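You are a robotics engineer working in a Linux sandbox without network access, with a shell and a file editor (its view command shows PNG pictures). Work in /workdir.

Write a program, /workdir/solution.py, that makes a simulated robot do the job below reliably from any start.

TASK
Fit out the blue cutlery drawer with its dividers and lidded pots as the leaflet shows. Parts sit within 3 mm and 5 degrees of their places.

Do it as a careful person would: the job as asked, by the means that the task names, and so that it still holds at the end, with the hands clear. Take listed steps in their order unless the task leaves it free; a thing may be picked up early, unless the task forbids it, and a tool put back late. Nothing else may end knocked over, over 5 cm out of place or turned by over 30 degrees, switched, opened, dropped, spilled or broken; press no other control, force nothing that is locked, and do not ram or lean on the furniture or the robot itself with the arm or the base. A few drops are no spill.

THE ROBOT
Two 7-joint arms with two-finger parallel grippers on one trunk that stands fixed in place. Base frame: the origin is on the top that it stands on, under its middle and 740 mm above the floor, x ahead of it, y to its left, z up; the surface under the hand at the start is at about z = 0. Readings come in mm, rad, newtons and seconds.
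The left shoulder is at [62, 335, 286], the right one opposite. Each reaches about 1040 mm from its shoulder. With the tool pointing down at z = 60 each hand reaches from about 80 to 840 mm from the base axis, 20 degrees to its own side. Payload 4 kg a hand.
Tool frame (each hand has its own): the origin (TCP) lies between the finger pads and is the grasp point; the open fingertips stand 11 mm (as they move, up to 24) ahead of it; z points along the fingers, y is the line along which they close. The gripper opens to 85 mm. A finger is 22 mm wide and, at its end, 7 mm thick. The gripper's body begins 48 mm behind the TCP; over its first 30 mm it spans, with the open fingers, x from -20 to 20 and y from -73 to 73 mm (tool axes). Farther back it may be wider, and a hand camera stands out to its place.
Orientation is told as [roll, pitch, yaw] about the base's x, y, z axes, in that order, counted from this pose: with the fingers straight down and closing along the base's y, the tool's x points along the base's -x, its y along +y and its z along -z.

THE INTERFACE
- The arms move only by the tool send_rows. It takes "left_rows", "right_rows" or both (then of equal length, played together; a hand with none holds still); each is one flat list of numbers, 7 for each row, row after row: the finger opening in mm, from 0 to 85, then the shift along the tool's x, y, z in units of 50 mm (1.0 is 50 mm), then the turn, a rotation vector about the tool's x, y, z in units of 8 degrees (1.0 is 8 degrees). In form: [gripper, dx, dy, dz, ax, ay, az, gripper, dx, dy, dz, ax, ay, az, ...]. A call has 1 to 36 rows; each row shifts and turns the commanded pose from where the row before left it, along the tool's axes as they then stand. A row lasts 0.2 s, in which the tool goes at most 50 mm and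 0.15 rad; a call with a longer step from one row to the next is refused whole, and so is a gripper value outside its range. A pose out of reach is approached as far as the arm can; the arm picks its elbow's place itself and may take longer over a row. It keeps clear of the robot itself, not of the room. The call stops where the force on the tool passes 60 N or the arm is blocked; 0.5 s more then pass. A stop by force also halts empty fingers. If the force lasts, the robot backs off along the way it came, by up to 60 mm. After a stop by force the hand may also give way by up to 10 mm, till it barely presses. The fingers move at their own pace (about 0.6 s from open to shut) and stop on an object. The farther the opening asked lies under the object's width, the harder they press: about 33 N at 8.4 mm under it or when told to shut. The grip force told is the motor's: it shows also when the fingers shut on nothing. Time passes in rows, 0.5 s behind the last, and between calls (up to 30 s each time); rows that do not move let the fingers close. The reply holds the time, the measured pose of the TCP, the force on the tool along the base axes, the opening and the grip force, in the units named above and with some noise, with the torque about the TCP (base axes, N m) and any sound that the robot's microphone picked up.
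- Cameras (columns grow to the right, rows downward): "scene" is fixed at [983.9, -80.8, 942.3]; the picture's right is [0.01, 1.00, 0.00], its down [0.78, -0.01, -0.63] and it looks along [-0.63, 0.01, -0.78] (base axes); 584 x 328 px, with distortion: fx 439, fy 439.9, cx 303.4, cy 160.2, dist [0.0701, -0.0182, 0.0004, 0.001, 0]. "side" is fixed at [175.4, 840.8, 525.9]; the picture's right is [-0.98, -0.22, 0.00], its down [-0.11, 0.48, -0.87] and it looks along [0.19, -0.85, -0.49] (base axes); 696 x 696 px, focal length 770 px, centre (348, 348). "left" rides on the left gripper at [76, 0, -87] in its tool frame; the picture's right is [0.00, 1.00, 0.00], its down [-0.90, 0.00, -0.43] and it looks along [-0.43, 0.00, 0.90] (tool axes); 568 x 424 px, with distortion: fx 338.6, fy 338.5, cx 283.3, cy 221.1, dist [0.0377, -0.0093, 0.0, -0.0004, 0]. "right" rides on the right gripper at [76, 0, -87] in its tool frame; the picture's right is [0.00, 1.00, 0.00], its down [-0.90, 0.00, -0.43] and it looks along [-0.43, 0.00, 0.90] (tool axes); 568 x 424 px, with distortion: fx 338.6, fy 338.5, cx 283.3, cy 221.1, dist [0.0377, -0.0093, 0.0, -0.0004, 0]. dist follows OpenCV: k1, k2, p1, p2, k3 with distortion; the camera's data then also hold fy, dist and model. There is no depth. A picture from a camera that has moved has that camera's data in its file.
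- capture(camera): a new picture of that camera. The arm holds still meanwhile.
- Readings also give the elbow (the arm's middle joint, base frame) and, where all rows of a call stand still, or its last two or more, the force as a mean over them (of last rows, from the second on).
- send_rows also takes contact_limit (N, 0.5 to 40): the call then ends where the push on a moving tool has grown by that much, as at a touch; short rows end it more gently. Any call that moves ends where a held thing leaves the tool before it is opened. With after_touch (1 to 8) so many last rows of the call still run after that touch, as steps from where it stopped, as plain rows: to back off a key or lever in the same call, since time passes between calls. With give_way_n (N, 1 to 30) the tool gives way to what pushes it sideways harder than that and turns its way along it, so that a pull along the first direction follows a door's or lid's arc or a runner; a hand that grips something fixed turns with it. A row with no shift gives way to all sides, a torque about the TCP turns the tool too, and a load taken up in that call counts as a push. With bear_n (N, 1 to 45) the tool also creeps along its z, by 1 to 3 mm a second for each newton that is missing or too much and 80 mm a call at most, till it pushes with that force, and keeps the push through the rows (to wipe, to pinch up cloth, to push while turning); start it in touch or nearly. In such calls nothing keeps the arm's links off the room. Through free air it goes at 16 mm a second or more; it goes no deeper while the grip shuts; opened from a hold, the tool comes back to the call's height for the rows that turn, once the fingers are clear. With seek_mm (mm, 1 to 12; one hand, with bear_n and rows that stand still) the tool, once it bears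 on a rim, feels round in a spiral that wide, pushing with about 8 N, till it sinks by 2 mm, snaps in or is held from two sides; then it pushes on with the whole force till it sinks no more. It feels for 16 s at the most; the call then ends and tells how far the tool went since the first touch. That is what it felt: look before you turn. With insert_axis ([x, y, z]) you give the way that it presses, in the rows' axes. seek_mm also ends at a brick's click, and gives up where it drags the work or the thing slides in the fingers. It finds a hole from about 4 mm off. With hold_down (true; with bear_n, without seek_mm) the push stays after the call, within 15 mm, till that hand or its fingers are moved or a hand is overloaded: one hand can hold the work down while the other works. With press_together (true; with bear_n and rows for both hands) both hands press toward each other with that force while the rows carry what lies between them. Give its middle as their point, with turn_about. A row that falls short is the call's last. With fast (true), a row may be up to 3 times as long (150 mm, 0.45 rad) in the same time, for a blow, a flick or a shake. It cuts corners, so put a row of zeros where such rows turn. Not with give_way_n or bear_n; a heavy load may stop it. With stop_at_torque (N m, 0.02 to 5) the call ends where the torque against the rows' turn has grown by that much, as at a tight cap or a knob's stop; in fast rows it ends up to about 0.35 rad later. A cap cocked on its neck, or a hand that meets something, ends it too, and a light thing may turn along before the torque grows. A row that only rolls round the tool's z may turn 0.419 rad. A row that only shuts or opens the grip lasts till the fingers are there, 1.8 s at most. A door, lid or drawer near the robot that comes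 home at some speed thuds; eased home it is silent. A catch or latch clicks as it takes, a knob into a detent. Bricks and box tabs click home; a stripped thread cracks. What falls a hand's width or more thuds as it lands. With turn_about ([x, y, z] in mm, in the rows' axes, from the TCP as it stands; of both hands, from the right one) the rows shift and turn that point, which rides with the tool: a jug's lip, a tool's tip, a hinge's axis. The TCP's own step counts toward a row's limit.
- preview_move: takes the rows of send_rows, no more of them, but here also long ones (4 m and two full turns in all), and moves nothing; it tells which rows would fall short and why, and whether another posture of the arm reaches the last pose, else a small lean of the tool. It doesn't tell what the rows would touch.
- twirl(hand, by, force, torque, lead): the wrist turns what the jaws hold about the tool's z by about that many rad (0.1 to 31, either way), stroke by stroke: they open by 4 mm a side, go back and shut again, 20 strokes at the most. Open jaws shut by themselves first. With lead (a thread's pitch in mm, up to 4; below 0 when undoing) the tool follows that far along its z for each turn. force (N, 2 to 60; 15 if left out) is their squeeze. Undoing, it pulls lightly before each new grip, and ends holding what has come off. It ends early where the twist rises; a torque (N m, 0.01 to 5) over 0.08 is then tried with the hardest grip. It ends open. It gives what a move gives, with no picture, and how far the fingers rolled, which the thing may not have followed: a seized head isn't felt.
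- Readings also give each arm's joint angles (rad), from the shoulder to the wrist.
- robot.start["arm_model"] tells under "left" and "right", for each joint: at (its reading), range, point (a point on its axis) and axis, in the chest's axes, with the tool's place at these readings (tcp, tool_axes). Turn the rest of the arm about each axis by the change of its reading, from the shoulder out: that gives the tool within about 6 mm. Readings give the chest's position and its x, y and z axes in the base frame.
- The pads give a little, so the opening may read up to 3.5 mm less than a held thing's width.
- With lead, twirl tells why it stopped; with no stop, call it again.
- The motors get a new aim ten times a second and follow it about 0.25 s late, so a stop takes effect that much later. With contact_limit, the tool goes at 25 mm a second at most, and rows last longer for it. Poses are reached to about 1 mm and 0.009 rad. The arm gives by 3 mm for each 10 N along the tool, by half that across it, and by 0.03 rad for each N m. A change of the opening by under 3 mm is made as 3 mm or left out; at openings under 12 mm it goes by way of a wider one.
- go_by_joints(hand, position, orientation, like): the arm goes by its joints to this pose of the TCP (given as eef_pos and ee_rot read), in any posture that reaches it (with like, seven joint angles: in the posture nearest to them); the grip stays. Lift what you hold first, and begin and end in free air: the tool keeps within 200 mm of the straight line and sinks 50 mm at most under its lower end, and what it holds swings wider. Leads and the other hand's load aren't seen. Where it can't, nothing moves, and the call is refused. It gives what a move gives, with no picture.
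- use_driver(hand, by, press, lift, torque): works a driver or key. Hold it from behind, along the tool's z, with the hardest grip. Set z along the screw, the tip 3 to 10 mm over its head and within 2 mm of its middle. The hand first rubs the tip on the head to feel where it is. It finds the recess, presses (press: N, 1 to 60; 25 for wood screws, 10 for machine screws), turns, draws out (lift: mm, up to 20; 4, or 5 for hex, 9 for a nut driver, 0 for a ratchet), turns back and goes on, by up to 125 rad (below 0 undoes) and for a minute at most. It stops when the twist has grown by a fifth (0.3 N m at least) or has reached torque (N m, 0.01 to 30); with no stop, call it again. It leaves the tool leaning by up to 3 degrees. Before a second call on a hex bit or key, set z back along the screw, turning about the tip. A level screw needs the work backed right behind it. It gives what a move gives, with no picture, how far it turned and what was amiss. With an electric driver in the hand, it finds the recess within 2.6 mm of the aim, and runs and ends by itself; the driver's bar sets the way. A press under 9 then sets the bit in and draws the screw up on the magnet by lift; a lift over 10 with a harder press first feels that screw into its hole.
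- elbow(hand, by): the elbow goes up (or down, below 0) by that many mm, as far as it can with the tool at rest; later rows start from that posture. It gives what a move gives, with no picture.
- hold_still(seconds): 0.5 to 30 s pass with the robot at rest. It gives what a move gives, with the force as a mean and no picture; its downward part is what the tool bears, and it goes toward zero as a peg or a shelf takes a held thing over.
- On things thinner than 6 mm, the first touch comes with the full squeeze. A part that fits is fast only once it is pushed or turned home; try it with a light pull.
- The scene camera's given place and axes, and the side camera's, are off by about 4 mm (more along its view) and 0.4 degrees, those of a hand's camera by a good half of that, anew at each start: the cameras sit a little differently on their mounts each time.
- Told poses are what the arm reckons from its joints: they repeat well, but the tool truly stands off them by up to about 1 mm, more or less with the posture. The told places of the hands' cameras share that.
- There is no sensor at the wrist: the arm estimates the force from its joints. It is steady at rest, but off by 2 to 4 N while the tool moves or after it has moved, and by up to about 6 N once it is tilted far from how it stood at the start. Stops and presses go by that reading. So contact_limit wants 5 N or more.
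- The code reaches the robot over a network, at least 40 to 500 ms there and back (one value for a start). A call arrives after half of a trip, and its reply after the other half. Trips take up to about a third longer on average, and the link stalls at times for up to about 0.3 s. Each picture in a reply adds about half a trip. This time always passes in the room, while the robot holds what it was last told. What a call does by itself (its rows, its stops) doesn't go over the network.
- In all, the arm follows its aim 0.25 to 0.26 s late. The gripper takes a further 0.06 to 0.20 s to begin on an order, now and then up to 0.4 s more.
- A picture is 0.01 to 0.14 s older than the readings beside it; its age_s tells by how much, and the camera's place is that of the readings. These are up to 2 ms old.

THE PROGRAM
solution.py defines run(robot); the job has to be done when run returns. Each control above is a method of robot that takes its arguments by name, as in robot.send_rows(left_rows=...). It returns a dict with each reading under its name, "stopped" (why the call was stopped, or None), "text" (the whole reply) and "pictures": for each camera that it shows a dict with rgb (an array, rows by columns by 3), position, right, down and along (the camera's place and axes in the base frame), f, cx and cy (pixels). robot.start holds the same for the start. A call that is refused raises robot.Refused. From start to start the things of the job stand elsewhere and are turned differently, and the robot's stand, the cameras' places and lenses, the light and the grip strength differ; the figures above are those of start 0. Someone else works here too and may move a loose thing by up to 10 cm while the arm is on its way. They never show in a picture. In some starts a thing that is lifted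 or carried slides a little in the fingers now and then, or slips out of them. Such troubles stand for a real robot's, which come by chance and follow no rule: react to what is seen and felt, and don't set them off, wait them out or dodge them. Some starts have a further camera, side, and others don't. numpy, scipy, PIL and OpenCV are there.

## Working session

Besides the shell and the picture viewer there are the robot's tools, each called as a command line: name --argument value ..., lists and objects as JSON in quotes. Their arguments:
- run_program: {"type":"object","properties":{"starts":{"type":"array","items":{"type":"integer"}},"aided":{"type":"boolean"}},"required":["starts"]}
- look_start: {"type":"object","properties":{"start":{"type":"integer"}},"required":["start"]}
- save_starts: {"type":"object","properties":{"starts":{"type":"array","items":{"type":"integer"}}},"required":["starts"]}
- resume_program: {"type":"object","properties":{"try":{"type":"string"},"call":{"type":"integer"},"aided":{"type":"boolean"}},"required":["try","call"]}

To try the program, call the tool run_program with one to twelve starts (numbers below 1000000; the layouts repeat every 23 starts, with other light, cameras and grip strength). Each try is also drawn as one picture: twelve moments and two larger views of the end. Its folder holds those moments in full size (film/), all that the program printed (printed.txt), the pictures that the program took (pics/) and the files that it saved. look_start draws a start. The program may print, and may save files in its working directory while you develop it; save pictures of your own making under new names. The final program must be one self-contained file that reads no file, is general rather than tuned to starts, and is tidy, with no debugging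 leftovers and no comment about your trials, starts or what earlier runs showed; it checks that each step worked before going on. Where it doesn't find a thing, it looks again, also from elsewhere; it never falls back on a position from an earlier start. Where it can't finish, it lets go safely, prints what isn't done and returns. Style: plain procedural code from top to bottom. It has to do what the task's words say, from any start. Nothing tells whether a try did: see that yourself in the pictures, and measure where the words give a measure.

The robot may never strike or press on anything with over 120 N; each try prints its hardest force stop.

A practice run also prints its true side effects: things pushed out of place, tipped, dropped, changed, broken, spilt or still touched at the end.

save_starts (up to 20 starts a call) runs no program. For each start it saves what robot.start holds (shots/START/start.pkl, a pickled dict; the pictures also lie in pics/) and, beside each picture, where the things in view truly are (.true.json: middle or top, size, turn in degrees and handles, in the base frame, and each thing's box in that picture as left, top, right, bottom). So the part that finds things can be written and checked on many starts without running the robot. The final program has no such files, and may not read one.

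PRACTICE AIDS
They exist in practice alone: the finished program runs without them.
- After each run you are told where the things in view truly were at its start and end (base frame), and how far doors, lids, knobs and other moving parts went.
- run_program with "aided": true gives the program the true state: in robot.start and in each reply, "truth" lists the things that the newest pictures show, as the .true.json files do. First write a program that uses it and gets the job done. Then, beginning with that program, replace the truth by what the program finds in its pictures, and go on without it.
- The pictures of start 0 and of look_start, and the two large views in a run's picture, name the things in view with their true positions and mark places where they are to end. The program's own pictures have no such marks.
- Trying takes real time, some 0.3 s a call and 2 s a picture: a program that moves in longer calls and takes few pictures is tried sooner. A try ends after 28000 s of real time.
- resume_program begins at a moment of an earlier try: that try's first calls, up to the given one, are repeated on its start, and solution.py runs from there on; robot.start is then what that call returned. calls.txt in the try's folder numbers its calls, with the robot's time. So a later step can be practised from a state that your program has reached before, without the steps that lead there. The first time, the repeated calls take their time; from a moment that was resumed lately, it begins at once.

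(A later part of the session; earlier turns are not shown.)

```bash
cd /workdir && cat src/a_head.py src/b_model.py src/d_find.py src/d_hunt.py
```

```text
"""Fit out the cutlery drawer with its dividers and lidded pots, as the leaflet shows.

Every thing is found by fitting a model of its edges to the pictures of the hand cameras.
Lengths are in mm, angles in rad unless said otherwise, and poses are 4 x 4 matrices in the
base frame. The drawer's frame lies on the table under the middle of its inside, with x
toward the blue front. A part's frame lies in the middle of its underside, with x along it.
"""
import contextlib
import functools
import itertools

import cv2
import numpy as np
from numpy.linalg import inv, norm
from scipy.spatial.transform import Rotation

# ------------------------------------------------------------------ the kit and the leaflet

FLOOR, WALL_TOP, POT_TOP = 8., 57.3, 72.

DRAWER_BOXES = [[(-146.5, 146.5), (-145.5, 145.5), (0, FLOOR)], [(146.5, 164), (-173, 173), (0, 79.5)]]
for side in (-1, 1):
    DRAWER_BOXES.append([(side * 138.5, side * 146.5), (-145.5, 145.5), (FLOOR, WALL_TOP)])
    DRAWER_BOXES.append([(-138.5, 138.5), (side * 137.5, side * 145.5), (FLOOR, WALL_TOP)])
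    for span in ((-137.5, -74), (-64, -5), (5, 64), (74, 137.5)):
        DRAWER_BOXES.append([(side * 134.5, side * 138.5), span, (FLOOR, WALL_TOP)])
    for span in ((-134.5, -75), (-65, 40), (50, 134.5)):
        DRAWER_BOXES.append([span, (side * 133.5, side * 137.5), (FLOOR, WALL_TOP)])

BOARD = (-4.5, 4.5)
SQUARE = (-28.5, 28.5)
BOTH_SIDES = ((-27, -6), (6, 27))

# boxes, unmarked: the shape, with and without edges to fit. top: the height of the outline
# that is searched for. turns: how many ways round it is the same. width, opening, tips: the
# jaws' gap on it, their gap on the way to it, and the height that the fingertips go down to.
# press: the jaws' gap with which it is pressed home, and the point where they do so.
KINDS = {
    'drawer': dict(
        boxes=DRAWER_BOXES,
        unmarked=[[(-166, 146.5), span, (0, 14)] for span in ((-169, -145.5), (145.5, 169))],
        top=WALL_TOP, turns=1),
    'long stand': dict(
        boxes=[[x, y, (0, 12.5)] for x in ((-121, -101), (101, 121)) for y in BOTH_SIDES]),
    'short stand': dict(
        boxes=[[x, y, (0, 12.5)] for x in ((-28, -8), (8, 28)) for y in BOTH_SIDES]),
    'cross divider': dict(
        boxes=[[(-137, 137), BOARD, (0, 22.5)]]
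        + [[span, BOARD, (22.5, 45)] for span in ((-137, -74), (-64, -5), (5, 64), (74, 137))],
        top=45, turns=2, width=9, opening=30, tips=15, press=(0, (25, 0, 45))),
    'long divider': dict(
        boxes=[[span, BOARD, (0, 45)] for span in ((-138, -75), (-65, 40), (50, 138))]
        + [[(-75, -65), BOARD, (22.5, 45)], [(40, 50), (-2, 2), (0, 45)]],
        top=45, turns=1, width=9, opening=30, tips=15, press=(0, (0, 0, 45))),
    'short divider': dict(
        boxes=[[(-32, 32), BOARD, (0, 45)]],
        top=45, turns=2, width=9, opening=30, tips=19, press=(0, (0, 0, 45))),
    'pot': dict(
        boxes=[[SQUARE, SQUARE, (0, 4)]]
        + [[SQUARE, span, (4, 64)] for span in ((-28.5, -24.5), (24.5, 28.5))]
        + [[span, SQUARE, (4, 64)] for span in ((-28.5, -24.5), (24.5, 28.5))],
        top=64, turns=4, width=57, opening=78, tips=52, press=(46, (0, 0, 64))),
    'lid': dict(
        boxes=[[SQUARE, SQUARE, (5, 10)], [(-23.5, 23.5), (-23.5, 23.5), (0, 5)]],
        unmarked=[[(-8, 8), (-8, 8), (10, 26)]],
        top=10, turns=4, width=16, opening=40, tips=12.5, press=(0, (0, 0, 26))),
}

# The leaflet's steps: the kind, its places (x, y, turn in degrees) in the drawer, the height
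# of its underside when it is home, and the height at which it first meets a rim.
STEPS = [
    ('cross divider', [(-70, 0, 90)], FLOOR, WALL_TOP),
    ('long divider', [(0, -69, 0), (0, 0, 0), (0, 69, 0)], FLOOR, WALL_TOP),
    ('short divider', [(45, 103.5, 90), (45, 34.5, 90)], FLOOR, WALL_TOP),
    ('pot', [(-104.5, -34.5, 0), (-104.5, -103.5, 0)], FLOOR, WALL_TOP),
    ('lid', [(-104.5, -34.5, 0), (-104.5, -103.5, 0)], POT_TOP - 5, POT_TOP),
]

LONG_KINDS = ('cross divider', 'long divider')
HANDS = ('left', 'right')
FINGERS_DOWN = np.diag([-1., 1., -1.])
UP = np.array([0., 0., 1.])
TRAVEL_HEIGHT = 220.    # of the tool, on its way over everything on the table
CARRY_HEIGHT = 96.      # of a part's underside, on its way to the drawer
TURNING_HEIGHT = 280.   # of the tool, where a fallen part is turned upright
MOST_ROUNDS = 60        # of taking, putting in or looking for a part, before the job is given up

state = {}      # the robot, its latest readings, and what each hand is doing
things = []     # all that has been found, the drawer first: its kind, its pose, and the step that it is home in


class Trouble(Exception):
    """A step did not work, and is to be begun anew."""


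class NoWay(Trouble):
    """The arm did not move, as it can't get where it was sent."""


class Stuck(Exception):
    """The job can't go on."""


# ------------------------------------------------------------------ poses

def unit(vectors):
    return vectors / np.maximum(norm(vectors, axis=-1, keepdims=True), 1e-9)


def spin(vector):
    return cv2.Rodrigues(np.asarray(vector, float))[0]


def frame(place=(0, 0, 0), axes=np.eye(3)):
    pose = np.eye(4)
    pose[:3, :3], pose[:3, 3] = axes, place
    return pose


def nudge(six):
    return frame(six[:3], spin(six[3:]))


def flat(x, y, turn=0., z=0.):
    return frame((x, y, z), spin((0, 0, turn)))


def raised(pose, by, way=UP):
    return frame(by * way) @ pose


def at_height(pose, z):
    return raised(pose, z - pose[2, 3])


def aloft(pose, height=TRAVEL_HEIGHT):
    return at_height(pose, max(pose[2, 3], height))


def apply(pose, points):
    return np.asarray(points, float) @ pose[:3, :3].T + pose[:3, 3]


def turn_between(a, b):
    """The rotation vector from pose a to pose b, in a's axes."""
    return Rotation.from_matrix(a[:3, :3].T @ b[:3, :3]).as_rotvec()


def distance(a, b):
    return norm(a[:3, 3] - b[:3, 3])


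def heading(pose):
    return np.arctan2(pose[1, 0], pose[0, 0])


def tool_pose(x, y, z, turn=0., lean=0.):
    """Fingers down and the camera toward +x, then leaned to raise the camera and turned (degrees)."""
    axes = spin((0, 0, np.radians(turn) + np.pi)) @ spin((0, np.radians(lean), 0)) @ FINGERS_DOWN
    return frame((x, y, z), axes)


def same_poses(thing, pose):
    """All poses in which the thing looks as it does in this one."""
    turns = KINDS[thing['kind']]['turns']
    return [pose @ flat(0, 0, 2 * np.pi * k / turns) for k in range(turns)]


def nearest_twin(thing, pose, like):
    return min(same_poses(thing, pose), key=lambda twin: norm(turn_between(twin, like)))


# ------------------------------------------------------------------ models made of boxes

RING = np.array([(np.cos(angle), np.sin(angle), 0) for angle in np.arange(12) * np.pi / 6])
SQUARE_RING = RING / np.abs(RING).max(1, keepdims=True)


def inside(boxes, points):
    return ((points[:, None] > boxes[:, :, 0]) & (points[:, None] < boxes[:, :, 1])).all(2).any(1)


def face_width(boxes, point, normal, across):
    """How far the face with this normal runs on from a point on its edge."""
    steps = np.arange(.25, 40, .5)
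    on_face = point + steps[:, None] * across
    runs = inside(boxes, on_face - .1 * normal) & ~inside(boxes, on_face + .1 * normal)
    return steps[np.argmin(np.append(runs[:-1], False))]


def edge_model(kind):
    """Points along the edges of a kind's boxes, each with its two faces' normals and extents."""
    boxes = np.sort(np.array(KINDS[kind]['boxes'], float), 2)
    whole = np.sort(np.array(KINDS[kind]['boxes'] + KINDS[kind].get('unmarked', []), float), 2)
    spacing = {'drawer': 6, 'short divider': 2, 'lid': 2}.get(kind, 3)
    rounding = .4 if kind in ('pot', 'lid') else 0      # how far within its faces an edge appears
    axes, rows, shares = np.eye(3), [], []
    quarters = list(itertools.product((-1, 1), (-1, 1)))
    for k in range(3):
        i, j = (k + 1) % 3, (k + 2) % 3
        stations = np.arange(boxes[:, k].min() + .25, boxes[:, k].max(), .5)
        for a, b in itertools.product(np.unique(boxes[:, i]), np.unique(boxes[:, j])):
            line = stations[:, None] * axes[k] + a * axes[i] + b * axes[j]
            filled = np.array([inside(boxes, line + .1 * (p * axes[i] + q * axes[j])) for p, q in quarters]).T
            for piece in np.split(np.arange(len(line)), np.flatnonzero((filled[1:] != filled[:-1]).any(1)) + 1):
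                pattern = filled[piece[0]]
                if pattern.sum() not in ((1, 3) if kind == 'drawer' else (1,)):
                    continue
                outward = -1 if pattern.sum() == 1 else 1
                p, q = quarters[np.argmax(pattern == (outward < 0))]
                n1, n2 = outward * p * axes[i], outward * q * axes[j]
                middle, length = line[piece].mean(0), len(piece) / 2
                f1 = outward * n2 * face_width(boxes, middle, n1, outward * n2)
                f2 = outward * n1 * face_width(boxes, middle, n2, outward * n1)
                count = max(1, int(length / spacing))
                for along in (np.arange(count) - (count - 1) / 2) * spacing:
                    rows.append([middle + along * axes[k] - rounding * (n1 + n2), axes[k], n1, n2, f1, f2])
                    shares.append(count ** -.5)
    if kind == 'lid':       # the two rims of the round knob's chamfer
        for out in [*RING, *apply(flat(0, 0, np.pi / 12), RING)]:
            slope, normal = 1.9 * out - 2.3 * UP, unit(2.3 * out + 1.9 * UP)
            rows.append([6 * out + 25.5 * UP, np.cross(UP, out), UP, normal, -12 * out, slope])
            rows.append([7.9 * out + 23.2 * UP, np.cross(UP, out), normal, out, -slope, -13 * UP])
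            shares += [.35, .35]
    rows = np.array(rows)
    if 'divider' in kind:   # the ends taper toward the foot
        x, _, z = rows[:, 0].T
        rows[:, 0, 0] -= np.sign(x) * (np.abs(x) == boxes[:, 0].max()) * np.maximum(2 - z / 5, 0)
    probes = rows[:, 0] + (rounding + .15) * rows[:, 2:4].sum(1)    # points just outside the boxes, to test for sight
    if kind == 'lid':
        probes[probes[:, 2] > 20, 2] = 26.2
    return dict(boxes=whole, points=rows[:, 0], along=rows[:, 1], normals=rows[:, 2:4], faces=rows[:, 4:6],
                probes=probes, shares=np.array(shares))


MODELS = {kind: edge_model(kind) for kind in KINDS}


def middle_of(kind):
    points = MODELS[kind]['points']
    return (points.min(0) + points.max(0)) / 2


def tip_ahead(opening):
    """How far the fingertips stand ahead of the TCP at this opening."""
    return np.sqrt(57 ** 2 - (opening / 2 - 6) ** 2) - 32.7


def finger_boxes(opening):
    tip, half = tip_ahead(opening), opening / 2
    one = np.array([[(-11, 11), (half, half + 7), (tip - 14, tip)],
                    [(-11, 11), (half, half + 15), (tip - 38, tip - 14)],
                    [(-19, 19), (half - 1, half + 22), (tip - 75, tip - 37)],
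                    [(-16, 16), (half + 12, min(half + 55, 75)), (-90, tip - 46)]])
    other = one.copy()
    other[:, 1] = -one[:, 1, ::-1]
    return np.vstack([one, other])


def hand_boxes(opening):
    """The fingers, the gripper's body, its camera and the wrist, in the tool's frame."""
    return np.array([*finger_boxes(opening), [(-20, 20), (-40, 40), (-80, -48)], [(-38, 38), (-45, 45), (-150, -55)],
                     [(50, 105), (-40, 40), (-125, -70)], [(-42, 42), (-42, 42), (-330, -150)]])


def points_in(boxes, spacing):
    scales = [[np.linspace(low, high, int((high - low) / spacing) + 2) for low, high in box] for box in boxes]
    return np.vstack([np.stack(np.meshgrid(*three), -1).reshape(-1, 3) for three in scales])


def bounds(boxes):
    return np.stack([boxes[:, :, 0].min(0), boxes[:, :, 1].max(0)], 1)[None]


def away_from(boxes, points):
    """How far each point is from the nearest box; less than zero inside one."""
    beyond = np.maximum(boxes[:, :, 0] - points[:, None], points[:, None] - boxes[:, :, 1])
    return (norm(np.maximum(beyond, 0), axis=2) + np.minimum(beyond.max(2), 0)).min(1)


def first_hits(boxes, eye, rays):
    """After how many of its own lengths each ray from the eye meets one of the boxes."""
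    rays = np.where(np.abs(rays) < 1e-9, 1e-9, rays)[:, None]
    low, high = (boxes[:, :, 0] - eye) / rays, (boxes[:, :, 1] - eye) / rays
    enter, leave = np.minimum(low, high).max(2), np.maximum(low, high).min(2)
    return np.where((enter < leave) & (leave > 0), enter, np.inf).min(1)


def solid(thing, grown=0.):
    """A thing's boxes together with its pose."""
    return MODELS[thing['kind']]['boxes'] + [-grown, grown], thing['pose']


def hits_on(screens, eye, rays):
    """As first_hits, for boxes that each come with a pose, and with an eye and rays in the base frame."""
    hits = np.full(len(rays), np.inf)
    for boxes, pose in screens:
        start, ways = apply(inv(pose), eye), rays @ pose[:3, :3]
        near = first_hits(bounds(boxes), start, ways) < hits
        hits[near] = np.minimum(hits[near], first_hits(boxes, start, ways[near]))
    return hits


# ------------------------------------------------------------------ finding things

ON_TABLE = (4, 4, .15, .002, .002, .06)


def overlaps(thing, other):
    """Whether the two would stand in each other."""
    points = apply(inv(other['pose']) @ thing['pose'], MODELS[thing['kind']]['points'])
    return 'stand' not in other['kind'] and inside(bounds(MODELS[other['kind']]['boxes']) + [-2, 2], points).any()


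def search(shots, kinds, area):
    """Add to the known things those of these kinds that the pictures show standing in the area."""
    found = []
    for kind in kinds:
        for pose in outline_spots(shots, kind, area, 7):
            for turn in (0, np.pi)[:1 + (KINDS[kind]['turns'] == 1)]:
                thing = dict(kind=kind, pose=pose @ flat(0, 0, turn), home=False)
                thing['pose'] = fit(shots, thing, ON_TABLE)[0]
                found.append((overall_likeness(shots, thing), thing))
    for value, thing in sorted(found, key=lambda pair: -pair[0]):
        if value > .66 and missing(thing['kind']) and not any(overlaps(thing, other) for other in things):
            things.append(thing)


def missing(kind):
    """How many parts of this kind have still to be found."""
    wanted = sum(len(places) for name, places, _, _ in STEPS if name == kind)
    return wanted - sum(thing['kind'] == kind for thing in things)


# ------------------------------------------------------------------ finding a part that has fallen
# It may lie in any pose. Many poses are tried against the edges that no known thing accounts
# for, and the best are varied and tried again until they fit.

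DIRECTIONS = 12


def strange_edges(shot, kind):
    """The edges by the kind's wood that no known thing accounts for, in the picture with its distortion undone.

    Gives them as rays, the distance to the nearest of each direction, and how deep each pixel can see.
    """
    def depth_of(screens):
        coarse = rays[::2, ::2]
        hits = hits_on(screens, eye[:3, 3], coarse.reshape(-1, 3) @ eye[:3, :3].T).reshape(coarse.shape[:2])
        return np.float32(hits.repeat(2, 0).repeat(2, 1)[:height, :width])

    height, width = shot['warmth'].shape
    centre, eye, square = np.array([shot['cx'], shot['cy']]), camera(shot), np.ones((7, 7), np.uint8)
    rays = np.dstack([(np.mgrid[:width, :height].T - centre) / shot['f'], np.ones((height, width))])
    spots = pixels(shot, 100 * rays)
    image, wood = sample(shot['image'], spots), np.float32(sample(shot['warmth'], spots) > .025)
    plain = things
    if kind == 'lid':
        wood = cv2.morphologyEx(sample(shot['walnut'], spots), cv2.MORPH_OPEN, square)
        image = np.dstack([image, 20 * wood])
        plain = [thing for thing in things if thing['kind'] != 'pot'
                 or colour_share(shot, thing, SQUARE_RING * 26.5 + 64.2 * UP, 'walnut', 0) < .2]
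        wood *= depth_of([solid(thing) for thing in plain if thing['kind'] in ('pot', 'lid')]) == np.inf
    image = cv2.GaussianBlur(image, (0, 0), 1.)
    dx, dy = cv2.Sobel(image, cv2.CV_32F, 1, 0), cv2.Sobel(image, cv2.CV_32F, 0, 1)
    angle = np.arctan2(2 * (dx * dy).sum(2), (dx * dx - dy * dy).sum(2)) / 2
    strength = np.sqrt((dx * dx + dy * dy).sum(2))
    gradient = np.int16(strength * np.cos(angle)), np.int16(strength * np.sin(angle))
    edges = cv2.Canny(*gradient, 20, 40, L2gradient=True) > 0
    edges &= cv2.dilate(wood, square) > .5
    known = cv2.dilate(np.uint8((depth_of(shot['screens']) < np.inf) | ~in_picture(shot, spots)), square)
    for thing in plain:
        model, view = MODELS[thing['kind']], inv(eye) @ thing['pose']
        numbers = edges_in_sight(shot, thing, view)[0]
        ends = apply(view, model['points'][numbers, None] + model['along'][numbers, None] * [[-2.5], [2.5]])
        cv2.polylines(known, list(np.int32(np.rint(centre + shot['f'] * ends[..., :2] / ends[..., 2:]))), False, 1, 3)
    edges &= known == 0
    depth = depth_of([solid(thing) for thing in things]) * 1.01
    by_direction = [edges & (np.abs(np.sin(angle - k * np.pi / DIRECTIONS)) <= .3) for k in range(DIRECTIONS)]
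    distances = np.minimum([cv2.distanceTransform(np.uint8(~chosen), cv2.DIST_L2, 3) for chosen in by_direction], 50)
    along = np.stack([-np.sin(angle[edges]), np.cos(angle[edges]), 0 * angle[edges]], 1)
    return dict(eye=eye, f=shot['f'], centre=centre, distances=distances, depth=np.where(known, 0, depth),
                wood=wood, rays=rays[edges] @ eye[:3, :3].T, planes=np.cross(rays[edges], along) @ eye[:3, :3].T)


def support(maps, kind, poses, blur, every=1):
    """For each pose, how many pixels of its edges the strange edges bear out, less a share of all that should show."""
    def project(points):
        x, y, z = axes @ points.T + places[..., None]
        z = np.maximum(z, 20)
        height, width = found['depth'].shape
        column = np.int32(np.clip(found['centre'][0] + .5 + found['f'] * x / z, 0, width - 1))
        row = np.int32(np.clip(found['centre'][1] + .5 + found['f'] * y / z, 0, height - 1))
        return x / z, y / z, row, column, z < found['depth'][row, column]

    model, total = MODELS[kind], np.zeros(len(poses))
    points, along, normals = (np.float32(model[name][::every]) for name in ('points', 'along', 'normals'))
    for found in maps:
        views = np.float32(inv(found['eye']) @ poses)
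        axes, places = views[:, :3, :3].transpose(1, 0, 2), views[:, :3, 3].T
        x, y, row, column, shown = project(points)
        eyes = -np.einsum('inj,in->nj', axes, places)
        first, second = (eyes @ normals[:, k].T > (points * normals[:, k]).sum(1) for k in (0, 1))
        ax, ay, az = axes @ along.T
        ax, ay = ax - x * az, ay - y * az
        direction = np.int32(np.arctan2(-ax, ay) * DIRECTIONS / np.pi + 2 * DIRECTIONS + .5) % DIRECTIONS
        weights = ((first ^ second) + .4 * (first & second)) * shown * np.hypot(ax, ay)
        hits = np.exp(-(found['distances'][direction, row, column] / blur) ** 2)
        if kind == 'lid':
            _, _, row, column, shown = project(np.float32(RING * 17 + (0, 0, 7)))
            hits *= ((found['wood'][row, column] * shown).sum(1, keepdims=True) + 1) / (shown.sum(1, keepdims=True) + 1)
        total += (weights * (hits - .3)).sum(1)
    return total * every


def guesses(maps, kind, near, radius, count, dice):
    """Poses that each lay one edge of the part, mostly a level one, along a strange edge."""
    model = MODELS[kind]
    eyes = np.vstack([np.tile(found['eye'][:3, 3], (len(found['rays']), 1)) for found in maps])
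    rays, planes = (np.vstack([found[name] for found in maps]) for name in ('rays', 'planes'))
    close = np.flatnonzero(norm(eyes + rays * (near[2] - eyes[:, 2:]) / rays[:, 2:] - near, axis=1) < radius)
    if len(close) < 30:
        return np.zeros((0, 4, 4))
    pick, point = dice.choice(close, count), dice.integers(len(model['points']), size=count)
    places = eyes[pick] + rays[pick] * (dice.uniform(5, 90, (count, 1)) - eyes[pick, 2:]) / rays[pick, 2:]
    planes = unit(planes[pick])
    level = unit(np.cross(planes, UP))
    slope = dice.normal(size=(count, 1)) * dice.choice((.01, .15, .6), (count, 1))
    line = (level * np.cos(slope) + np.cross(planes, level) * np.sin(slope)) * dice.choice((-1, 1), (count, 1))
    across = unit(np.cross(UP, line))
    roll = dice.integers(4, size=(count, 1)) * np.pi / 2
    roll += dice.normal(size=(count, 1)) * dice.choice((.01, .2, .8), (count, 1))
    across = across * np.cos(roll) + np.cross(line, across) * np.sin(roll)
    own = model['along'][point], model['normals'][point, 0]
    poses = np.tile(np.eye(4), (count, 1, 1))
    poses[:, :3, :3] = np.stack([line, across, np.cross(line, across)], 2) @ np.stack([*own, np.cross(*own)], 1)
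    poses[:, :3, 3] = places - np.einsum('nij,nj->ni', poses[:, :3, :3], model['points'][point])
    lowest = (poses[:, 2, :3] @ model['points'][::7].T).min(1) + poses[:, 2, 3]
    return poses[(lowest > -4) & (lowest < 80)]


def hunt(maps, kind, near, radius):
    """The poses, best first, in which a part of this kind best explains the strange edges round a point."""
    dice, middle = np.random.default_rng(len(state['failed'])), frame(middle_of(kind))
    size, points = np.ptp(MODELS[kind]['points'], axis=0), len(MODELS[kind]['points'])
    levers = np.hypot(np.roll(size, 1), np.roll(size, 2)) / 2
    poses = guesses(maps, kind, near, radius, 150000, dice) if maps else []
    if not len(poses):
        return []
    scores = np.concatenate([support(maps, kind, batch, 5, points // 45) for batch in np.array_split(poses, 50)])
    for keep, blur in ((400, 5), (250, 4), (120, 3), (60, 2), (30, 1.5)):
        poses = poses[np.argsort(-scores)[:20 * keep]]
        centres = (poses @ middle)[:, :2, 3]
        crowd = np.array([np.sum(norm(centres[:k] - centre, axis=1) < 30) for k, centre in enumerate(centres)])
        poses = poses[np.argsort(crowd > keep / 3, kind='stable')[:keep]]
        for _ in range(6):
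            steps = dice.normal(size=(12 * len(poses), 6)) * dice.choice((0, .3, 1, 3), (12 * len(poses), 6)) * blur / 2
            steps[::12] = 0
            changes = np.tile(np.eye(4), (len(steps), 1, 1))
            changes[:, :3, :3] = Rotation.from_rotvec(steps[:, 3:] / levers).as_matrix()
            changes[:, :3, 3] = steps[:, :3]
            varied = poses.repeat(12, 0) @ middle @ changes @ inv(middle)
            scores = support(maps, kind, varied, blur, points // 90).reshape(-1, 12)
            poses, scores = varied[12 * np.arange(len(poses)) + scores.argmax(1)], scores.max(1)
    distinct = []
    for pose in poses[np.argsort(-scores)]:
        if all(distance(pose @ middle, other @ middle) > 5 or abs(pose[:3, 2] @ other[:3, 2]) < .97
               for other in distinct):
            distinct.append(pose)
    return distinct[:6]


def look_alikes(kind, pose):
    """The poses in which a part fills about the same space as in this one."""
    middle, quarter = frame((0, 0, 7) if kind == 'lid' else middle_of(kind)), np.pi / 2
    turns = [(0, 0, 0), (np.pi, 0, 0)]
    if kind == 'long divider':
        turns += [(0, np.pi, 0), (0, 0, np.pi)]
    if kind == 'pot':
        turns += [(quarter, 0, 0), (-quarter, 0, 0), (0, quarter, 0), (0, -quarter, 0)]
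    heights = (0, -5, 5) if kind == 'lid' else (0,)
    return [pose @ middle @ frame((0, 0, z), spin(turn)) @ inv(middle) for turn in turns for z in heights]


def room_of(thing):
    """How far the thing is from the table or the nearest other thing; less than zero if it is in one."""
    points = apply(thing['pose'], points_in(MODELS[thing['kind']]['boxes'], 4))
    return min(points[:, 2].min(), room_around(points, thing))


def best_fit(shots, maps, kind, poses):
    """Fit a part to the pictures from the poses and their look-alikes, and give the fit that they bear out best."""
    found = []
    for pose in [twin for pose in poses for twin in look_alikes(kind, pose)]:
        thing = dict(kind=kind, pose=pose, home=False)
        thing['pose'] = fit(shots, thing, (3, 3, 3, .06, .06, .06), pose @ frame(middle_of(kind)))[0]
        values = [value for value in (likeness(shot, thing) for shot in shots) if value is not None] or [0]
        merit = max(support(maps, kind, thing['pose'][None], 2)[0], 0) ** .5 * np.mean(values)
        room = room_of(thing)
        merit /= 1 + (max(0, -room - 2) / 3) ** 2 + (max(0, room - 2) / 8) ** 2
        found.append((merit * (1.1 if thing['pose'][2, 2] > .9 else 1), thing))
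    return max(found, key=lambda pair: pair[0], default=(0, None))[1]
```

```bash
cd /workdir && cat src/e_arm.py src/f_plan.py src/g_look.py
```

```text
# ------------------------------------------------------------------ the arms

def call(control, **arguments):
    """Use one of the robot's controls, keep its readings, and tell why it stopped, if it did."""
    reply = getattr(state['robot'], control)(**arguments)
    state['readings'] = reply
    return reply['stopped']


def other_hand(hand):
    return 'right' if hand == 'left' else 'left'


def tool(hand):
    axes = Rotation.from_euler('xyz', state['readings'][hand + '_ee_rot']).as_matrix() @ FINGERS_DOWN
    return frame(state['readings'][hand + '_eef_pos'], axes)


def gap(hand):
    return state['readings'][hand + '_finger_gap']


def shoulder(hand):
    return np.array([*state['arms'][hand]['point'][0][:2], state['chest'][2, 3]])


def chain(hand, angles):
    """The tool's pose, and the joints' points and axes, at these joint angles."""
    arm, moved, points, axes = state['arms'][hand], state['chest'], [], []
    for point, axis, at, angle in zip(np.array(arm['point']), np.array(arm['axis']), arm['at'], angles):
        points.append(apply(moved, point))
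        axes.append(moved[:3, :3] @ axis)
        turned = spin(axis / norm(axis) * (angle - at))
        moved = moved @ frame(point - turned @ point, turned)
    return moved @ frame(arm['tcp'], np.array(arm['tool_axes']).T), np.array(points), np.array(axes)


def wrist(pose):
    return apply(pose, (0, 0, -310))


def turning_sense(hand):
    """The sense in which the first and the last joint turn a downward tool, seen from above."""
    return np.sign(state['arms'][hand]['axis'][0][2])


def posture(hand, pose, spare=1.):
    """Joint angles that reach the pose with the elbow up, and with some range to spare; or None."""
    out = wrist(pose) - shoulder(hand)
    if not 246 + 6 * spare < norm(out) < 725 - 10 * spare:
        return None
    up, bearing = turning_sense(hand), np.arctan2(out[1], out[0])
    angles = np.array([up * bearing, .6, 0, 1.6, 0, 1, up * ((heading(pose) - bearing + np.pi) % (2 * np.pi) - np.pi)])
    for _ in range(30):
        reached, points, axes = chain(hand, angles)
        error = np.append((pose - reached)[:3, 3] / 300, reached[:3, :3] @ turn_between(reached, pose))
        if norm(error) < 1e-3:
            angles = (angles + np.pi) % (2 * np.pi) - np.pi
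            limits = np.array(state['arms'][hand]['range'])[:, 1] - spare * np.array([.3, .2, .2, .02, 1.4, .15, .3])
            return angles if (np.abs(angles) < limits).all() and angles[5] > .15 else None
        slopes = np.vstack([np.cross(axes, reached[:3, 3] - points).T / 300, axes.T]) * [1, 1, 0, 1, 1, 1, 1]
        step = slopes.T @ np.linalg.solve(slopes @ slopes.T + 1e-4 * np.eye(6), error)
        angles += step * min(1, .5 / np.abs(step).max())
    return None


def send(hand, rows, **options):
    for first in range(0, len(rows), 36):
        numbers = [float(number) for row in rows[first:first + 36] for number in row]
        stopped = call('send_rows', **{hand + '_rows': numbers}, **options)
        if stopped:
            return stopped
    return None


def rows_for(hand, move, step):
    """Rows that shift the tool by this vector (base frame), in steps of at most so many mm."""
    count = int(max(1, np.ceil(norm(move) / step)))
    return [[state['opening'][hand], *(move @ tool(hand)[:3, :3] / count / 50), 0, 0, 0]] * count


def shift(hand, move, step=25., **options):
    """Move straight without turning; tells why the move stopped, if it did."""
    return send(hand, rows_for(hand, np.asarray(move, float), step), **options)


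def glide(hand, goal, step=25., **options):
    return shift(hand, (goal - tool(hand))[:3, 3], step, **options)


def jaws(hand, opening):
    state['opening'][hand] = opening
    send(hand, [[opening, 0, 0, 0, 0, 0, 0]])


def rise(hand, height):
    if tool(hand)[2, 3] < height - 5 and glide(hand, at_height(tool(hand), height)):
        raise Trouble('the hand was stopped on its way up')


def swing(hand, goal, angles=None, splits=2):
    """Go through free air to a pose, by the joints, with the elbow up."""
    angles = posture(hand, goal, .3) if angles is None else np.array(angles)
    if angles is None:
        raise NoWay('a pose is out of reach')
    orientation = Rotation.from_matrix(goal[:3, :3] @ FINGERS_DOWN).as_euler('xyz')
    try:
        stopped = call('go_by_joints', hand=hand, position=goal[:3, 3].tolist(),
                       orientation=orientation.tolist(), like=angles.tolist())
    except state['robot'].Refused as refusal:
        if not splits:
            raise NoWay('the arm found no way') from refusal
        halfway = (angles + state['readings'][hand + '_joint angles']) / 2
        swing(hand, aloft(chain(hand, halfway)[0]), halfway, splits - 1)
        swing(hand, goal, angles, splits - 1)
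    else:
        if stopped:
            raise Trouble('the hand was stopped on its way')


def settle(hand, goal):
    """Come to a near pose as closely as the joints' friction allows."""
    aim = goal
    for _ in range(4):
        swing(hand, aim, state['readings'][hand + '_joint angles'])
        error = inv(tool(hand)) @ goal
        if norm(error[:3, 3]) < .45 and norm(turn_between(tool(hand), goal)) < .003:
            return
        aim = aim @ nudge(.5 * np.append(error[:3, 3], turn_between(tool(hand), goal)))


def park(hand):
    """Take the hand up and out to its own side."""
    if not state['parked'][hand]:
        rise(hand, TRAVEL_HEIGHT)
        side = np.sign(shoulder(hand)[1])
        swing(hand, tool_pose(*(shoulder(hand)[:2] + [250, side * 220]), 330, side * 40))
        state['parked'][hand] = True


def travel(hand, goal):
    """Go to a pose over everything on the table, with the other hand out of the way."""
    park(other_hand(hand))
    state['parked'][hand] = False
    rise(hand, TRAVEL_HEIGHT)
    swing(hand, aloft(goal))
    if goal[2, 3] < TRAVEL_HEIGHT and glide(hand, goal):
        raise Trouble('the hand was stopped on its way down')


def carry(hand, goal):
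    """Go level to a pose, in hops so short that the tool keeps its height, and round the arm's column."""
    start, angles = tool(hand), posture(hand, goal, .3)
    if angles is None:
        raise NoWay('a pose is out of reach')
    change = angles - state['readings'][hand + '_joint angles']
    turn = heading(goal) - heading(start)
    turn += 2 * np.pi * np.round((turning_sense(hand) * (change[0] + change[6]) - turn) / (2 * np.pi))
    hops = int(max(distance(start, goal) / 80, abs(turn) / .6)) + 1
    for share in np.arange(1, hops) / hops:
        hop = frame((start + share * (goal - start))[:3, 3], spin(share * turn * UP) @ start[:3, :3])
        outward = unit((wrist(hop) + hop[:3, 3] - 2 * shoulder(hand)) * [1, 1, 0])
        for wider in range(0, 200, 10):
            pose = raised(hop, wider, outward)
            if room_by_posts(apply(pose, points_in(finger_boxes(57), 10))) > 20 and posture(hand, pose) is not None:
                with contextlib.suppress(NoWay):
                    swing(hand, pose, splits=0)
                    break
    swing(hand, goal)


def look(hand):
    other = other_hand(hand)
    screens = [(finger_boxes(gap(hand)) + [-1.5, 1.5], tool(hand)), (hand_boxes(gap(other)) + [-3, 3], tool(other))]
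    screens += [(COLUMN, flat(*shoulder(name)[:2])) for name in HANDS]
    return make_shot(hand, state['robot'].capture(camera=hand)['pictures'][hand], tool(hand), screens)


def look_from(hand, pose):
    travel(hand, pose)
    send(hand, [[state['opening'][hand], 0, 0, 0, 0, 0, 0]])
    return look(hand)


# ------------------------------------------------------------------ choosing a grip

def upward(pose):
    """The way up that lies along the finger pads of a tool in this pose."""
    up = UP - pose[2, 1] * pose[:3, 1]
    return up / max(norm(up), 1e-6)


def grip_on(kind, turn, lean, higher):
    """The tool's pose in a part's frame, when it holds the part from above."""
    grip = tool_pose(0, 0, 0, turn, lean)
    along, slant = grip[:3, 2], np.radians(lean)
    middle = KINDS[kind]['tips'] + higher + 11 * abs(np.sin(slant)) + 7 * np.cos(slant)
    grip[:3, 3] = (0, 0, middle) - (tip_ahead(KINDS[kind]['width']) - 7) * along
    return grip


def taking_pose(way):
    return way['thing']['pose'] @ way['grip'] @ flat(0, 0, way.get('twist', 0))


@functools.cache
def hand_points(*openings):
    fingers = [points_in(finger_boxes(opening), 7) for opening in openings]
    return np.vstack([*fingers, points_in(hand_boxes(0)[8:], 15)])


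def room_by_posts(points):
    """The least distance from these points to the trunk or an arm's column."""
    posts = [shoulder(hand) for hand in HANDS] + [state['chest'][:3, 3]]
    return min(norm((points - post)[:, :2], axis=1).min() - 50 for post in posts)


def room_around(points, but):
    """The least distance from these points to the robot's posts or a known thing, up to 30 mm."""
    least = min(30, room_by_posts(points))
    for thing in things:
        boxes, local = MODELS[thing['kind']]['boxes'], apply(inv(thing['pose']), points)
        if thing is not but and least > -10:
            least = away_from(boxes, local[inside(bounds(boxes) + [-abs(least), abs(least)], local)]).min(initial=least)
    return least


def clearance(pose, way, but):
    """How much room a hand has where it takes or leaves a part, and on its way there."""
    points = apply(pose, hand_points(way['opening'], way['width']))
    least = points[:, 2].min() + 1.5
    points = points[points[:, 2] < max(140, least)]
    for back, every in ((0, 11), (0, 1), (15, 1), (35, 1)):
        if least > 0:
            least = min(least, room_around(points[::every] + back * upward(pose), but))
    return least


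def near_leaflet(pose):
    """How far the hand reaches into the space beyond the drawer's front, where the leaflet leans."""
    x, y, z = apply(inv(things[0]['pose']) @ pose, [(0, 0, 20), (105, 0, -70), (0, -75, -50), (0, 75, -50)]).T
    return max(0, np.minimum(x - 190 - np.minimum(z, 280) / 1.4, 370 - np.abs(y)).max())


def within_reach(hand, pose, height=TRAVEL_HEIGHT):
    """Whether the arm can go straight up from the pose, clear of the trunk and the other arm."""
    line = np.linspace(shoulder(hand), wrist(pose), 25)[:, :2]
    other = shoulder(other_hand(hand))[:2]
    x, y = line[-1]
    return (norm(line - state['chest'][:2, 3], axis=1).min() > 85 and norm(line - other, axis=1).min() > 190
            and (x > 40 or x > -200 and y * np.sign(other[1]) < -100)
            and posture(hand, pose) is not None and posture(hand, aloft(pose, height)) is not None)


def awkwardness(hand, pose):
    """A cost for poses near the limits of the arm or near the leaflet, and for those that failed before."""
    low, high = wrist(pose) - shoulder(hand), wrist(aloft(pose)) - shoulder(hand)
    if norm(low) < 252 or norm(high) > 715:
        return np.inf
    roll = abs((heading(pose) - np.arctan2(low[1], low[0]) + np.pi) % (2 * np.pi) - np.pi)
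    failures = sum(distance(pose, other) < 25 and norm(turn_between(pose, other)) < .3 for other in state['failed'])
    stretch = .3 * max(0, 265 - norm(low)) + .2 * max(0, norm(high) - 670)
    return stretch + 1.5 * roll ** 2 + .2 * near_leaflet(pose) + 20 * failures


def choose_way(parts, place):
    """The best way to take one of these standing parts to a place, or None."""
    kind, ways = parts[0]['kind'], []
    knob_flats = np.arange(22.5, 360, 45)
    turns = {'lid': knob_flats, 'pot': range(0, 360, 90)}.get(kind, (0, 180))
    leans = range(-20, 21, 5) if 'divider' in kind else range(-36, 25, 4)
    heights = (0, 6, 12) if 'divider' in kind else (0,)
    for thing, hand, turn, lean, higher in itertools.product(parts, HANDS, turns, leans, heights):
        grip = grip_on(kind, turn, lean, higher)
        cost = abs(lean) + 2.5 * higher + awkwardness(hand, thing['pose'] @ grip) + distance(thing['pose'], place) / 100
        if cost < np.inf:
            ways += [dict(thing=thing, hand=hand, grip=grip, width=KINDS[kind]['width'], opening=KINDS[kind]['opening'],
                          goal=goal, cost=cost + awkwardness(hand, goal @ grip)) for goal in same_poses(thing, place)]
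    best, best_cost = None, np.inf
    for way in sorted(ways, key=lambda way: way['cost']):
        start, end = way['thing']['pose'] @ way['grip'], way['goal'] @ way['grip']
        if way['cost'] >= best_cost:
            break
        if within_reach(way['hand'], start) and within_reach(way['hand'], end):
            room = clearance(start, way, way['thing'])
            cost = way['cost'] + 2 * max(0, 12 - room)
            if room > 3 and cost < best_cost and clearance(end, way, way['thing']) > 1.5:
                best, best_cost = way, cost
    return best


# ------------------------------------------------------------------ looking round

def find_drawer():
    for view in ((340, -20, 380, 0, 15), (300, 60, 400, -20, 20), (340, -120, 380, -45, 10)):
        shot, found = look_from('left', tool_pose(*view)), []
        for pose, quarter in itertools.product(outline_spots([shot], 'drawer', (180, 520, -250, 200), 2), range(4)):
            drawer = dict(kind='drawer', pose=pose @ flat(0, 0, quarter * np.pi / 2), home=True)
            drawer['pose'] = fit([shot], drawer, (8, 8, 8, .01, .01, .05), capture=8)[0]
            found.append((likeness(shot, drawer) or 0, drawer))
        value, drawer = max(found, key=lambda pair: pair[0], default=(0, None))
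        if value > .75:
            drawer['pose'] = flat(*drawer['pose'][:2, 3], heading(drawer['pose']))
            things.insert(0, drawer)
            return
    raise Trouble('the drawer is not in sight')


def follow_drawer(before):
    """Move what is in the drawer as the drawer has been moved from this pose."""
    for thing in things[1:]:
        if thing['home']:
            thing['pose'] = things[0]['pose'] @ inv(before) @ thing['pose']


def calibrate(hand):
    """Look at the drawer from all round, to measure it and to learn how the hand's camera sits on its mount."""
    drawer, before, side = things[0], things[0]['pose'], np.sign(shoulder(hand)[1])
    x, y = before[:2, 3]
    jaws(hand, 85)
    views = [(0, 0, 300, -90, 0), (-60, -60, 220, -140, 10), (60, -60, 220, -45, 10), (60, 60, 220, 45, 10),
             (70, 70, 110, 90, 0), (-70, 70, 110, 0, 0), (-70, 70, 370, 0, 0)]
    shots = [look_from(hand, tool_pose(x + dx, y + dy * side, z, turn * side, lean)) for dx, dy, z, turn, lean in views]
    drawer['pose'], correction = fit(shots, drawer, (10, 10, 0, 0, 0, .03), capture=9,
                                     mount_spread=(3, 3, 5, .007, .007, .007))
    state['mount'][hand] = state['mount'][hand] @ correction
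    follow_drawer(before)
    if overall_likeness(shots, drawer) < .7:
        raise Stuck('the drawer could not be measured')


def survey(hand):
    """Look for the parts on this hand's side of the drawer."""
    if hand == 'left':
        shots = [look_from(hand, tool_pose(*view)) for view in ((340, 330, 330, 0, 12), (340, 300, 300, -90, 5))]
        search(shots, LONG_KINDS, (150, 500, 150, 550))
    else:
        shots = [look_from(hand, tool_pose(*view)) for view in
                 ((200, -140, 380, 55, 0), (470, -330, 380, 0, 15), (420, -520, 380, 0, 15), (270, -470, 380, -35, 0))]
        for kind in ('pot', 'short divider', 'lid'):
            search(shots, [kind], (-60, 680, -680, -150))
    for thing in list(things):
        if 'divider' in thing['kind'] and ('short' in thing['kind']) == (hand == 'right'):
            things.append(dict(kind='short stand' if hand == 'right' else 'long stand', pose=thing['pose'], home=False))


def views_of(point, reach, count):
    """Pictures of a point from so far off, and from directions as different as one hand can manage."""
    best, best_spread = None, -np.inf
    for hand in HANDS:
        ways = []
        for turn, lean in itertools.product(range(0, 360, 30), (-10, 2, 14, 26, 38)):
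            pose = tool_pose(0, 0, 0, turn, lean)
            sight = pose[:3, :3] @ (-.23, 0, .97)
            pose[:3, 3] = point - reach * sight - pose[:3, :3] @ state['mount'][hand][:3, 3]
            pose = raised(pose, max(0, 150 - pose[2, 3]), -sight)
            cost = awkwardness(hand, pose) / 400
            if (cost < np.inf and near_leaflet(pose) == 0 and within_reach(hand, pose)
                    and room_around(apply(pose, hand_points(85)), None) > 25):
                ways.append((pose, sight, cost))
        chosen, spread = [], 0
        while ways and len(chosen) < count:
            merits = [min([norm(sight - other) for _, other, _ in chosen], default=1) - cost for _, sight, cost in ways]
            spread += max(merits)
            chosen.append(ways.pop(np.argmax(merits)))
        if spread > best_spread:
            best, best_spread = (hand, chosen), spread
    (hand, chosen), shots = best, []
    jaws(hand, 85)
    for pose, _, _ in sorted(chosen, key=lambda way: posture(hand, way[0])[6]):
        with contextlib.suppress(Trouble):
            shots.append(look_from(hand, pose))
    return shots
```

```bash
cd /workdir && cat src/k_hand.py src/r_run.py
```

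```text
# ------------------------------------------------------------------ taking a part and putting it in
# A way tells which thing is held by which hand, with which grip (the tool's pose in the
# thing's frame), how wide the thing is there and how far the jaws open for it.

def confirm(thing, shot, spread, starts=()):
    """Measure a part anew from near by, and make sure that it still is there."""
    refit([shot], thing, starts, spread)
    value = likeness(shot, thing)
    if value is not None and value < .35 and not state['ways']:
        raise Trouble('the %s is not where it was' % thing['kind'])


def see_drawer(shot, spread):
    """Measure the drawer anew, whose place is unsure by about so many mm, and tell how well it is seen."""
    before = things[0]['pose']
    starts = [before @ frame(spread * side) for side in RING[::3] if spread > 2]
    value = refit([shot], things[0], starts, (spread, spread, 0, 0, 0, spread / 400), 2)
    follow_drawer(before)
    return value


def look_over(hand, pose):
    """Measure the drawer from over the place where the hand is to work, or else from all round."""
    if see_drawer(look_from(hand, raised(pose, 150)), 2.5) < .5:
        calibrate(hand)
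        see_drawer(look_from(hand, raised(pose, 150)), 2.5)


def holds(way):
    return abs(gap(way['hand']) - way['width']) < 4


def see_held(way, shot, longest_slide):
    """Measure how the part sits in the fingers and how far it has slid down in them, and tell how well it is seen."""
    thing, pose = way['thing'], shot['tool']
    if not holds(way):
        raise Trouble('the %s has slipped out of the fingers' % thing['kind'])
    up, across = upward(pose), pose[:3, 1]
    pivot = frame(pose[:3, 3], np.array([np.cross(across, up), across, up]).T)
    along, turn = {'lid': (1, .04), 'pot': (1, .003)}.get(thing['kind'], (0, .003))
    as_taken, found = raised(pose @ way['held'], way['slid'], up), []
    for slide in np.arange(0, longest_slide + 1, 3):
        thing['pose'] = raised(as_taken, -slide, up)
        thing['pose'] = fit([shot], thing, (along, 1, 1.5 * (slide > 0), 0, 0, turn), pivot, capture=2)[0]
        slid = (as_taken - thing['pose'])[:3, 3] @ up
        if slide == 0 or slid > 2:
            found.append(((likeness(shot, thing) or 0) - .06 * (slide > 0), slid, thing['pose']))
    value, way['slid'], thing['pose'] = max(found, key=lambda entry: entry[0])
    way['held'] = inv(pose) @ thing['pose']
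    return value


def close_on(way, back, spread):
    """From where the hand looks at the part, go in against the direction back and grip it."""
    thing, hand = way['thing'], way['hand']
    confirm(thing, look(hand), spread)
    if glide(hand, raised(taking_pose(way), 60, back), 10):
        raise Trouble('the hand was stopped on its way to the %s' % thing['kind'])
    settle(hand, raised(taking_pose(way), 50, back))
    if glide(hand, taking_pose(way), 3, contact_limit=10):
        state['failed'].append(taking_pose(way))
        raise Trouble('the fingers met something on their way to the %s' % thing['kind'])
    confirm(thing, look(hand), np.minimum(spread, (1.5, 1.5, 1.5, .01, .01, .01)))
    glide(hand, taking_pose(way))
    jaws(hand, 0)
    way.update(start=tool(hand), slid=0)
    state['ways'].append(way)
    if not holds(way):
        state['failed'].append(way['start'])
        raise Trouble('the fingers missed the %s' % thing['kind'])
    off = inv(tool(hand)) @ thing['pose'] @ way['grip']
    left_off = np.append(off[:3, 3], turn_between(np.eye(4), off)) * [1, 0, 1, 0, 1, 0]   # the jaws centre it
    way['held'] = nudge(left_off) @ inv(way['grip'])


def take(way, spread):
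    thing, hand = way['thing'], way['hand']
    state['part'] = thing
    up = upward(taking_pose(way))
    travel(hand, raised(taking_pose(way), 100, up))
    jaws(hand, way['opening'])
    close_on(way, up, spread)


def lift(way, height):
    if shift(way['hand'], height * upward(tool(way['hand'])), 10) or not holds(way):
        raise Trouble('the %s could not be lifted' % way['thing']['kind'])


def release(way, back):
    """Open the jaws and draw the hand back."""
    jaws(way['hand'], way['opening'] if holds(way) else state['opening'][way['hand']])
    state['ways'][:] = [other for other in state['ways'] if other is not way]
    if shift(way['hand'], back):
        raise Trouble('the hand was stopped as it drew back')


def lay_down(way, pose):
    """Lower what the hand holds onto the place that this pose of the tool gives it, and let go."""
    travel(way['hand'], raised(pose, 45))
    touched = shift(way['hand'], (0, 0, -58), 2, contact_limit=6) and holds(way)
    release(way, 110 * upward(pose))
    return touched


def press(thing, hand):
    """Press a part home with the fingertips, and tell whether its top then is where it should be."""
    opening, point = KINDS[thing['kind']]['press']
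    jaws(hand, opening)
    axes = tool(hand)[:3, :3]
    lowest = axes @ (-np.clip(220 * axes[2, 0], -11, 11), 0, tip_ahead(opening))
    goal = frame(apply(thing['pose'], point) - lowest, axes)
    glide(hand, raised(goal, 55))
    for limit in (10, 22):
        glide(hand, raised(goal, -10), 2, contact_limit=limit)
        too_high = tool(hand)[2, 3] - goal[2, 3]
        if too_high < 1.5:
            break
    glide(hand, raised(goal, 100))
    return -2.5 < too_high < 2


def make_sure(thing, hand, step, place, felt_home):
    """With the hand over a part's place in the drawer, check by touch and by sight that the part is home."""
    kind, drawer = thing['kind'], things[0]
    thing['pose'] = drawer['pose'] @ place
    if not felt_home:
        step['pressed'] = True
        if not press(thing, hand):
            raise Trouble('the %s is not down in its place' % kind)
    thing['home'], shot = step, look(hand)
    see_drawer(shot, 1)
    confirm(thing, shot, (1, 1, 0, 0, 0, .015) if kind in ('pot', 'lid') else (.1, .1, 0, 0, 0, 0))
    meant = nearest_twin(thing, drawer['pose'] @ step['place'], thing['pose'])
    if distance(thing['pose'], meant) > 2.6 or norm(turn_between(thing['pose'], meant)) > .07:
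        step['pressed'] = True
        raise Trouble('the %s sits too far off its place' % kind)
    state['part'] = None


def put_in(way, step):
    """Take a standing part, carry it low to its place in the drawer and let it down there."""
    thing, hand, drawer = way['thing'], way['hand'], things[0]
    kind, place = thing['kind'], inv(drawer['pose']) @ way['goal']
    depth, grip_depth = step['rim'] - place[2, 3], KINDS[kind]['press'][1][2] - KINDS[kind]['tips']

    def over(height):
        return raised(drawer['pose'] @ place, height) @ inv(way['held'])

    def left_to_go():
        return tool(hand)[2, 3] - over(0)[2, 3]

    look_over(hand, way['goal'] @ way['grip'])
    take(way, ON_TABLE)
    see_held(way, look(hand), 0)
    lift(way, CARRY_HEIGHT)
    carry(hand, over(CARRY_HEIGHT - place[2, 3]))
    if see_held(way, look(hand), grip_depth) < .4:
        state['failed'].append(way['start'])
        raise Trouble('the %s sits askew in the fingers' % kind)
    glide(hand, over(depth + 15), 5, contact_limit=8)
    shot = look(hand)
    see_held(way, shot, grip_depth)
    see_drawer(shot, .5)
    settle(hand, over(depth + 7))
    if not shift(hand, (0, 0, -12), 1, contact_limit=5):
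        shift(hand, (0, 0, -left_to_go() - way['slid'] - 4), 2, contact_limit=10)
    if holds(way) and left_to_go() > min(depth / 2, 12):
        send(hand, [[0] * 7] * 2, bear_n=15, seek_mm=3, insert_axis=(-UP @ tool(hand)[:3, :3]).tolist())
    if holds(way) and left_to_go() > 20:
        raise Trouble('the %s does not go in' % kind)
    felt_home = holds(way) and abs(left_to_go()) < 2 and way['slid'] < 1
    release(way, 110 * UP)
    step['pressed'] = False
    make_sure(thing, hand, step, place, felt_home)
# ------------------------------------------------------------------ the job

def let_go():
    """Put back what a hand still holds, and draw the hands clear."""
    for way in state['ways'][::-1]:
        hand = way['hand']
        try:
            if len(state['ways']) > 1:
                release(way, -130 * tool(hand)[:3, 2])
            elif holds(way):
                lay_down(way, way['start'])
            else:
                release(way, 100 * upward(tool(hand)))
        except Trouble:
            if holds(way):
                shift(hand, (0, 0, -tool(hand)[2, 3]), 3, contact_limit=8)
                jaws(hand, way['opening'])
            state['ways'][:] = [other for other in state['ways'] if other is not way]


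def recover():
    """After a mishap, let go, and give up the part's place as unknown."""
    thing, hands = state['part'], [way['hand'] for way in state['ways']]
    let_go()
    if thing is not None:
        near = tool(hands[0])[:3, 3] if hands else centre_of(thing)
        forget(thing, np.append(near[:2], 25))
        state['part'] = None


def undone():
    return [step for step in state['steps'] if not any(thing['home'] is step for thing in things)]


def place_for(step):
    """The pose that a step asks for; a lid's is drawn halfway to where its pot truly stands."""
    place = things[0]['pose'] @ step['place']
    for pot in [thing for thing in things if thing['kind'] == 'pot']:
        if step['kind'] == 'lid' and norm((pot['pose'] - place)[:2, 3]) < 5:
            place[:2, 3] = (place + pot['pose'])[:2, 3] / 2
    return place


def press_in(thing, steps):
    """If a fallen part has landed all but in one of these places, press it home; tell whether it had."""
    for step in steps:
        place = place_for(step)
        pose = nearest_twin(thing, thing['pose'], place)
        if (step['kind'] == thing['kind'] and not step['pressed'] and distance(pose, place) < 8
                and norm((pose - place)[:2, 3]) < 4 and norm(turn_between(pose, place)) < .14):
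            thing['pose'] = place
            way = choose_way([thing], place)
            if way:
                state['part'] = thing
                look_over(way['hand'], place @ way['grip'])
                make_sure(thing, way['hand'], step, inv(things[0]['pose']) @ place_for(step), False)
                return True
            thing['pose'] = pose
    return False


def to_table(thing):
    return stand_up(thing, place_for(next(step for step in undone() if step['kind'] == thing['kind'])))


def rescue(thing, steps):
    """Get a part that can't be put in as it lies onto the bare table, or else make room for that."""
    others = [other for other in loose_parts() if other is not thing and room_between(thing, other) < 45]
    if not (press_in(thing, steps) or to_table(thing) or any(to_table(other) for other in others) or drag(thing)):
        state['part'] = thing
        state['failed'].append(thing['pose'])
        again = sum(distance(thing['pose'], pose) < 15 for pose in state['failed']) > 2
        raise (Stuck if again else Trouble)('no hand can get at a %s' % thing['kind'])


def work_on(steps):
    """Do the next thing that brings a part to the place of the first of these steps."""
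    kind = steps[0]['kind']
    fallen = [thing for thing in loose_parts() if not stands(thing)]
    parts = [thing for thing in loose_parts() if thing['kind'] == kind]
    if state['lost']:
        locate(*state['lost'][0])
        state['lost'].pop(0)
    elif not parts:
        locate(kind, apply(things[0]['pose'], (0, 330 if kind in LONG_KINDS else -330, 25)))
    elif not fallen and (way := choose_way(parts, place_for(steps[0]))):
        put_in(way, steps[0])
    else:
        rescue((fallen + parts)[0], steps)


def set_up(robot):
    start = robot.start
    things.clear()
    state.update(robot=robot, readings=start, arms=start['arm_model'], chest=frame(start['chest position']),
                 mount={},                              # each camera's pose in its tool's frame
                 opening=dict.fromkeys(HANDS, 85),      # what the jaws were last told
                 parked=dict.fromkeys(HANDS, False),
                 ways=[],                               # the grips that are shut on a part
                 part=None,                             # the part that is being worked on
                 lost=[],                               # the kinds to look for, each with where it was last
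                 failed=[])                             # poses in which a grip did not work
    state['steps'] = [dict(kind=kind, place=flat(x, y, np.radians(turn), height), rim=rim, pressed=False)
                      for kind, places, height, rim in STEPS for x, y, turn in places]
    for hand in HANDS:
        picture = start['pictures'][hand]
        axes = Rotation.from_matrix(np.array([picture['right'], picture['down'], picture['along']]).T).as_matrix()
        state['mount'][hand] = inv(tool(hand)) @ frame(picture['position'], axes)


def look_round():
    find_drawer()
    for hand in HANDS:
        calibrate(hand)
        survey(hand)


def fit_out():
    for _ in range(MOST_ROUNDS):
        try:
            if not undone():
                return
            work_on(undone())
        except Trouble as trouble:
            print('Beginning anew, as', trouble)
            recover()
    raise Stuck('too many steps had to be begun anew')


def run(robot):
    set_up(robot)
    try:
        look_round()
        fit_out()
    except (Trouble, Stuck, robot.Refused) as reason:
        print('Stopping, as', reason)
        let_go()
    for hand in HANDS:
        try:
            park(hand)
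        except Trouble as trouble:
            print('The %s hand is not parked, as %s' % (hand, trouble))
    for step in undone():
        print('Not done: the %s at x = %.0f, y = %.0f in the drawer' % (step['kind'], *step['place'][:2, 3]))
    if not undone():
        print('The drawer is fitted out.')
```

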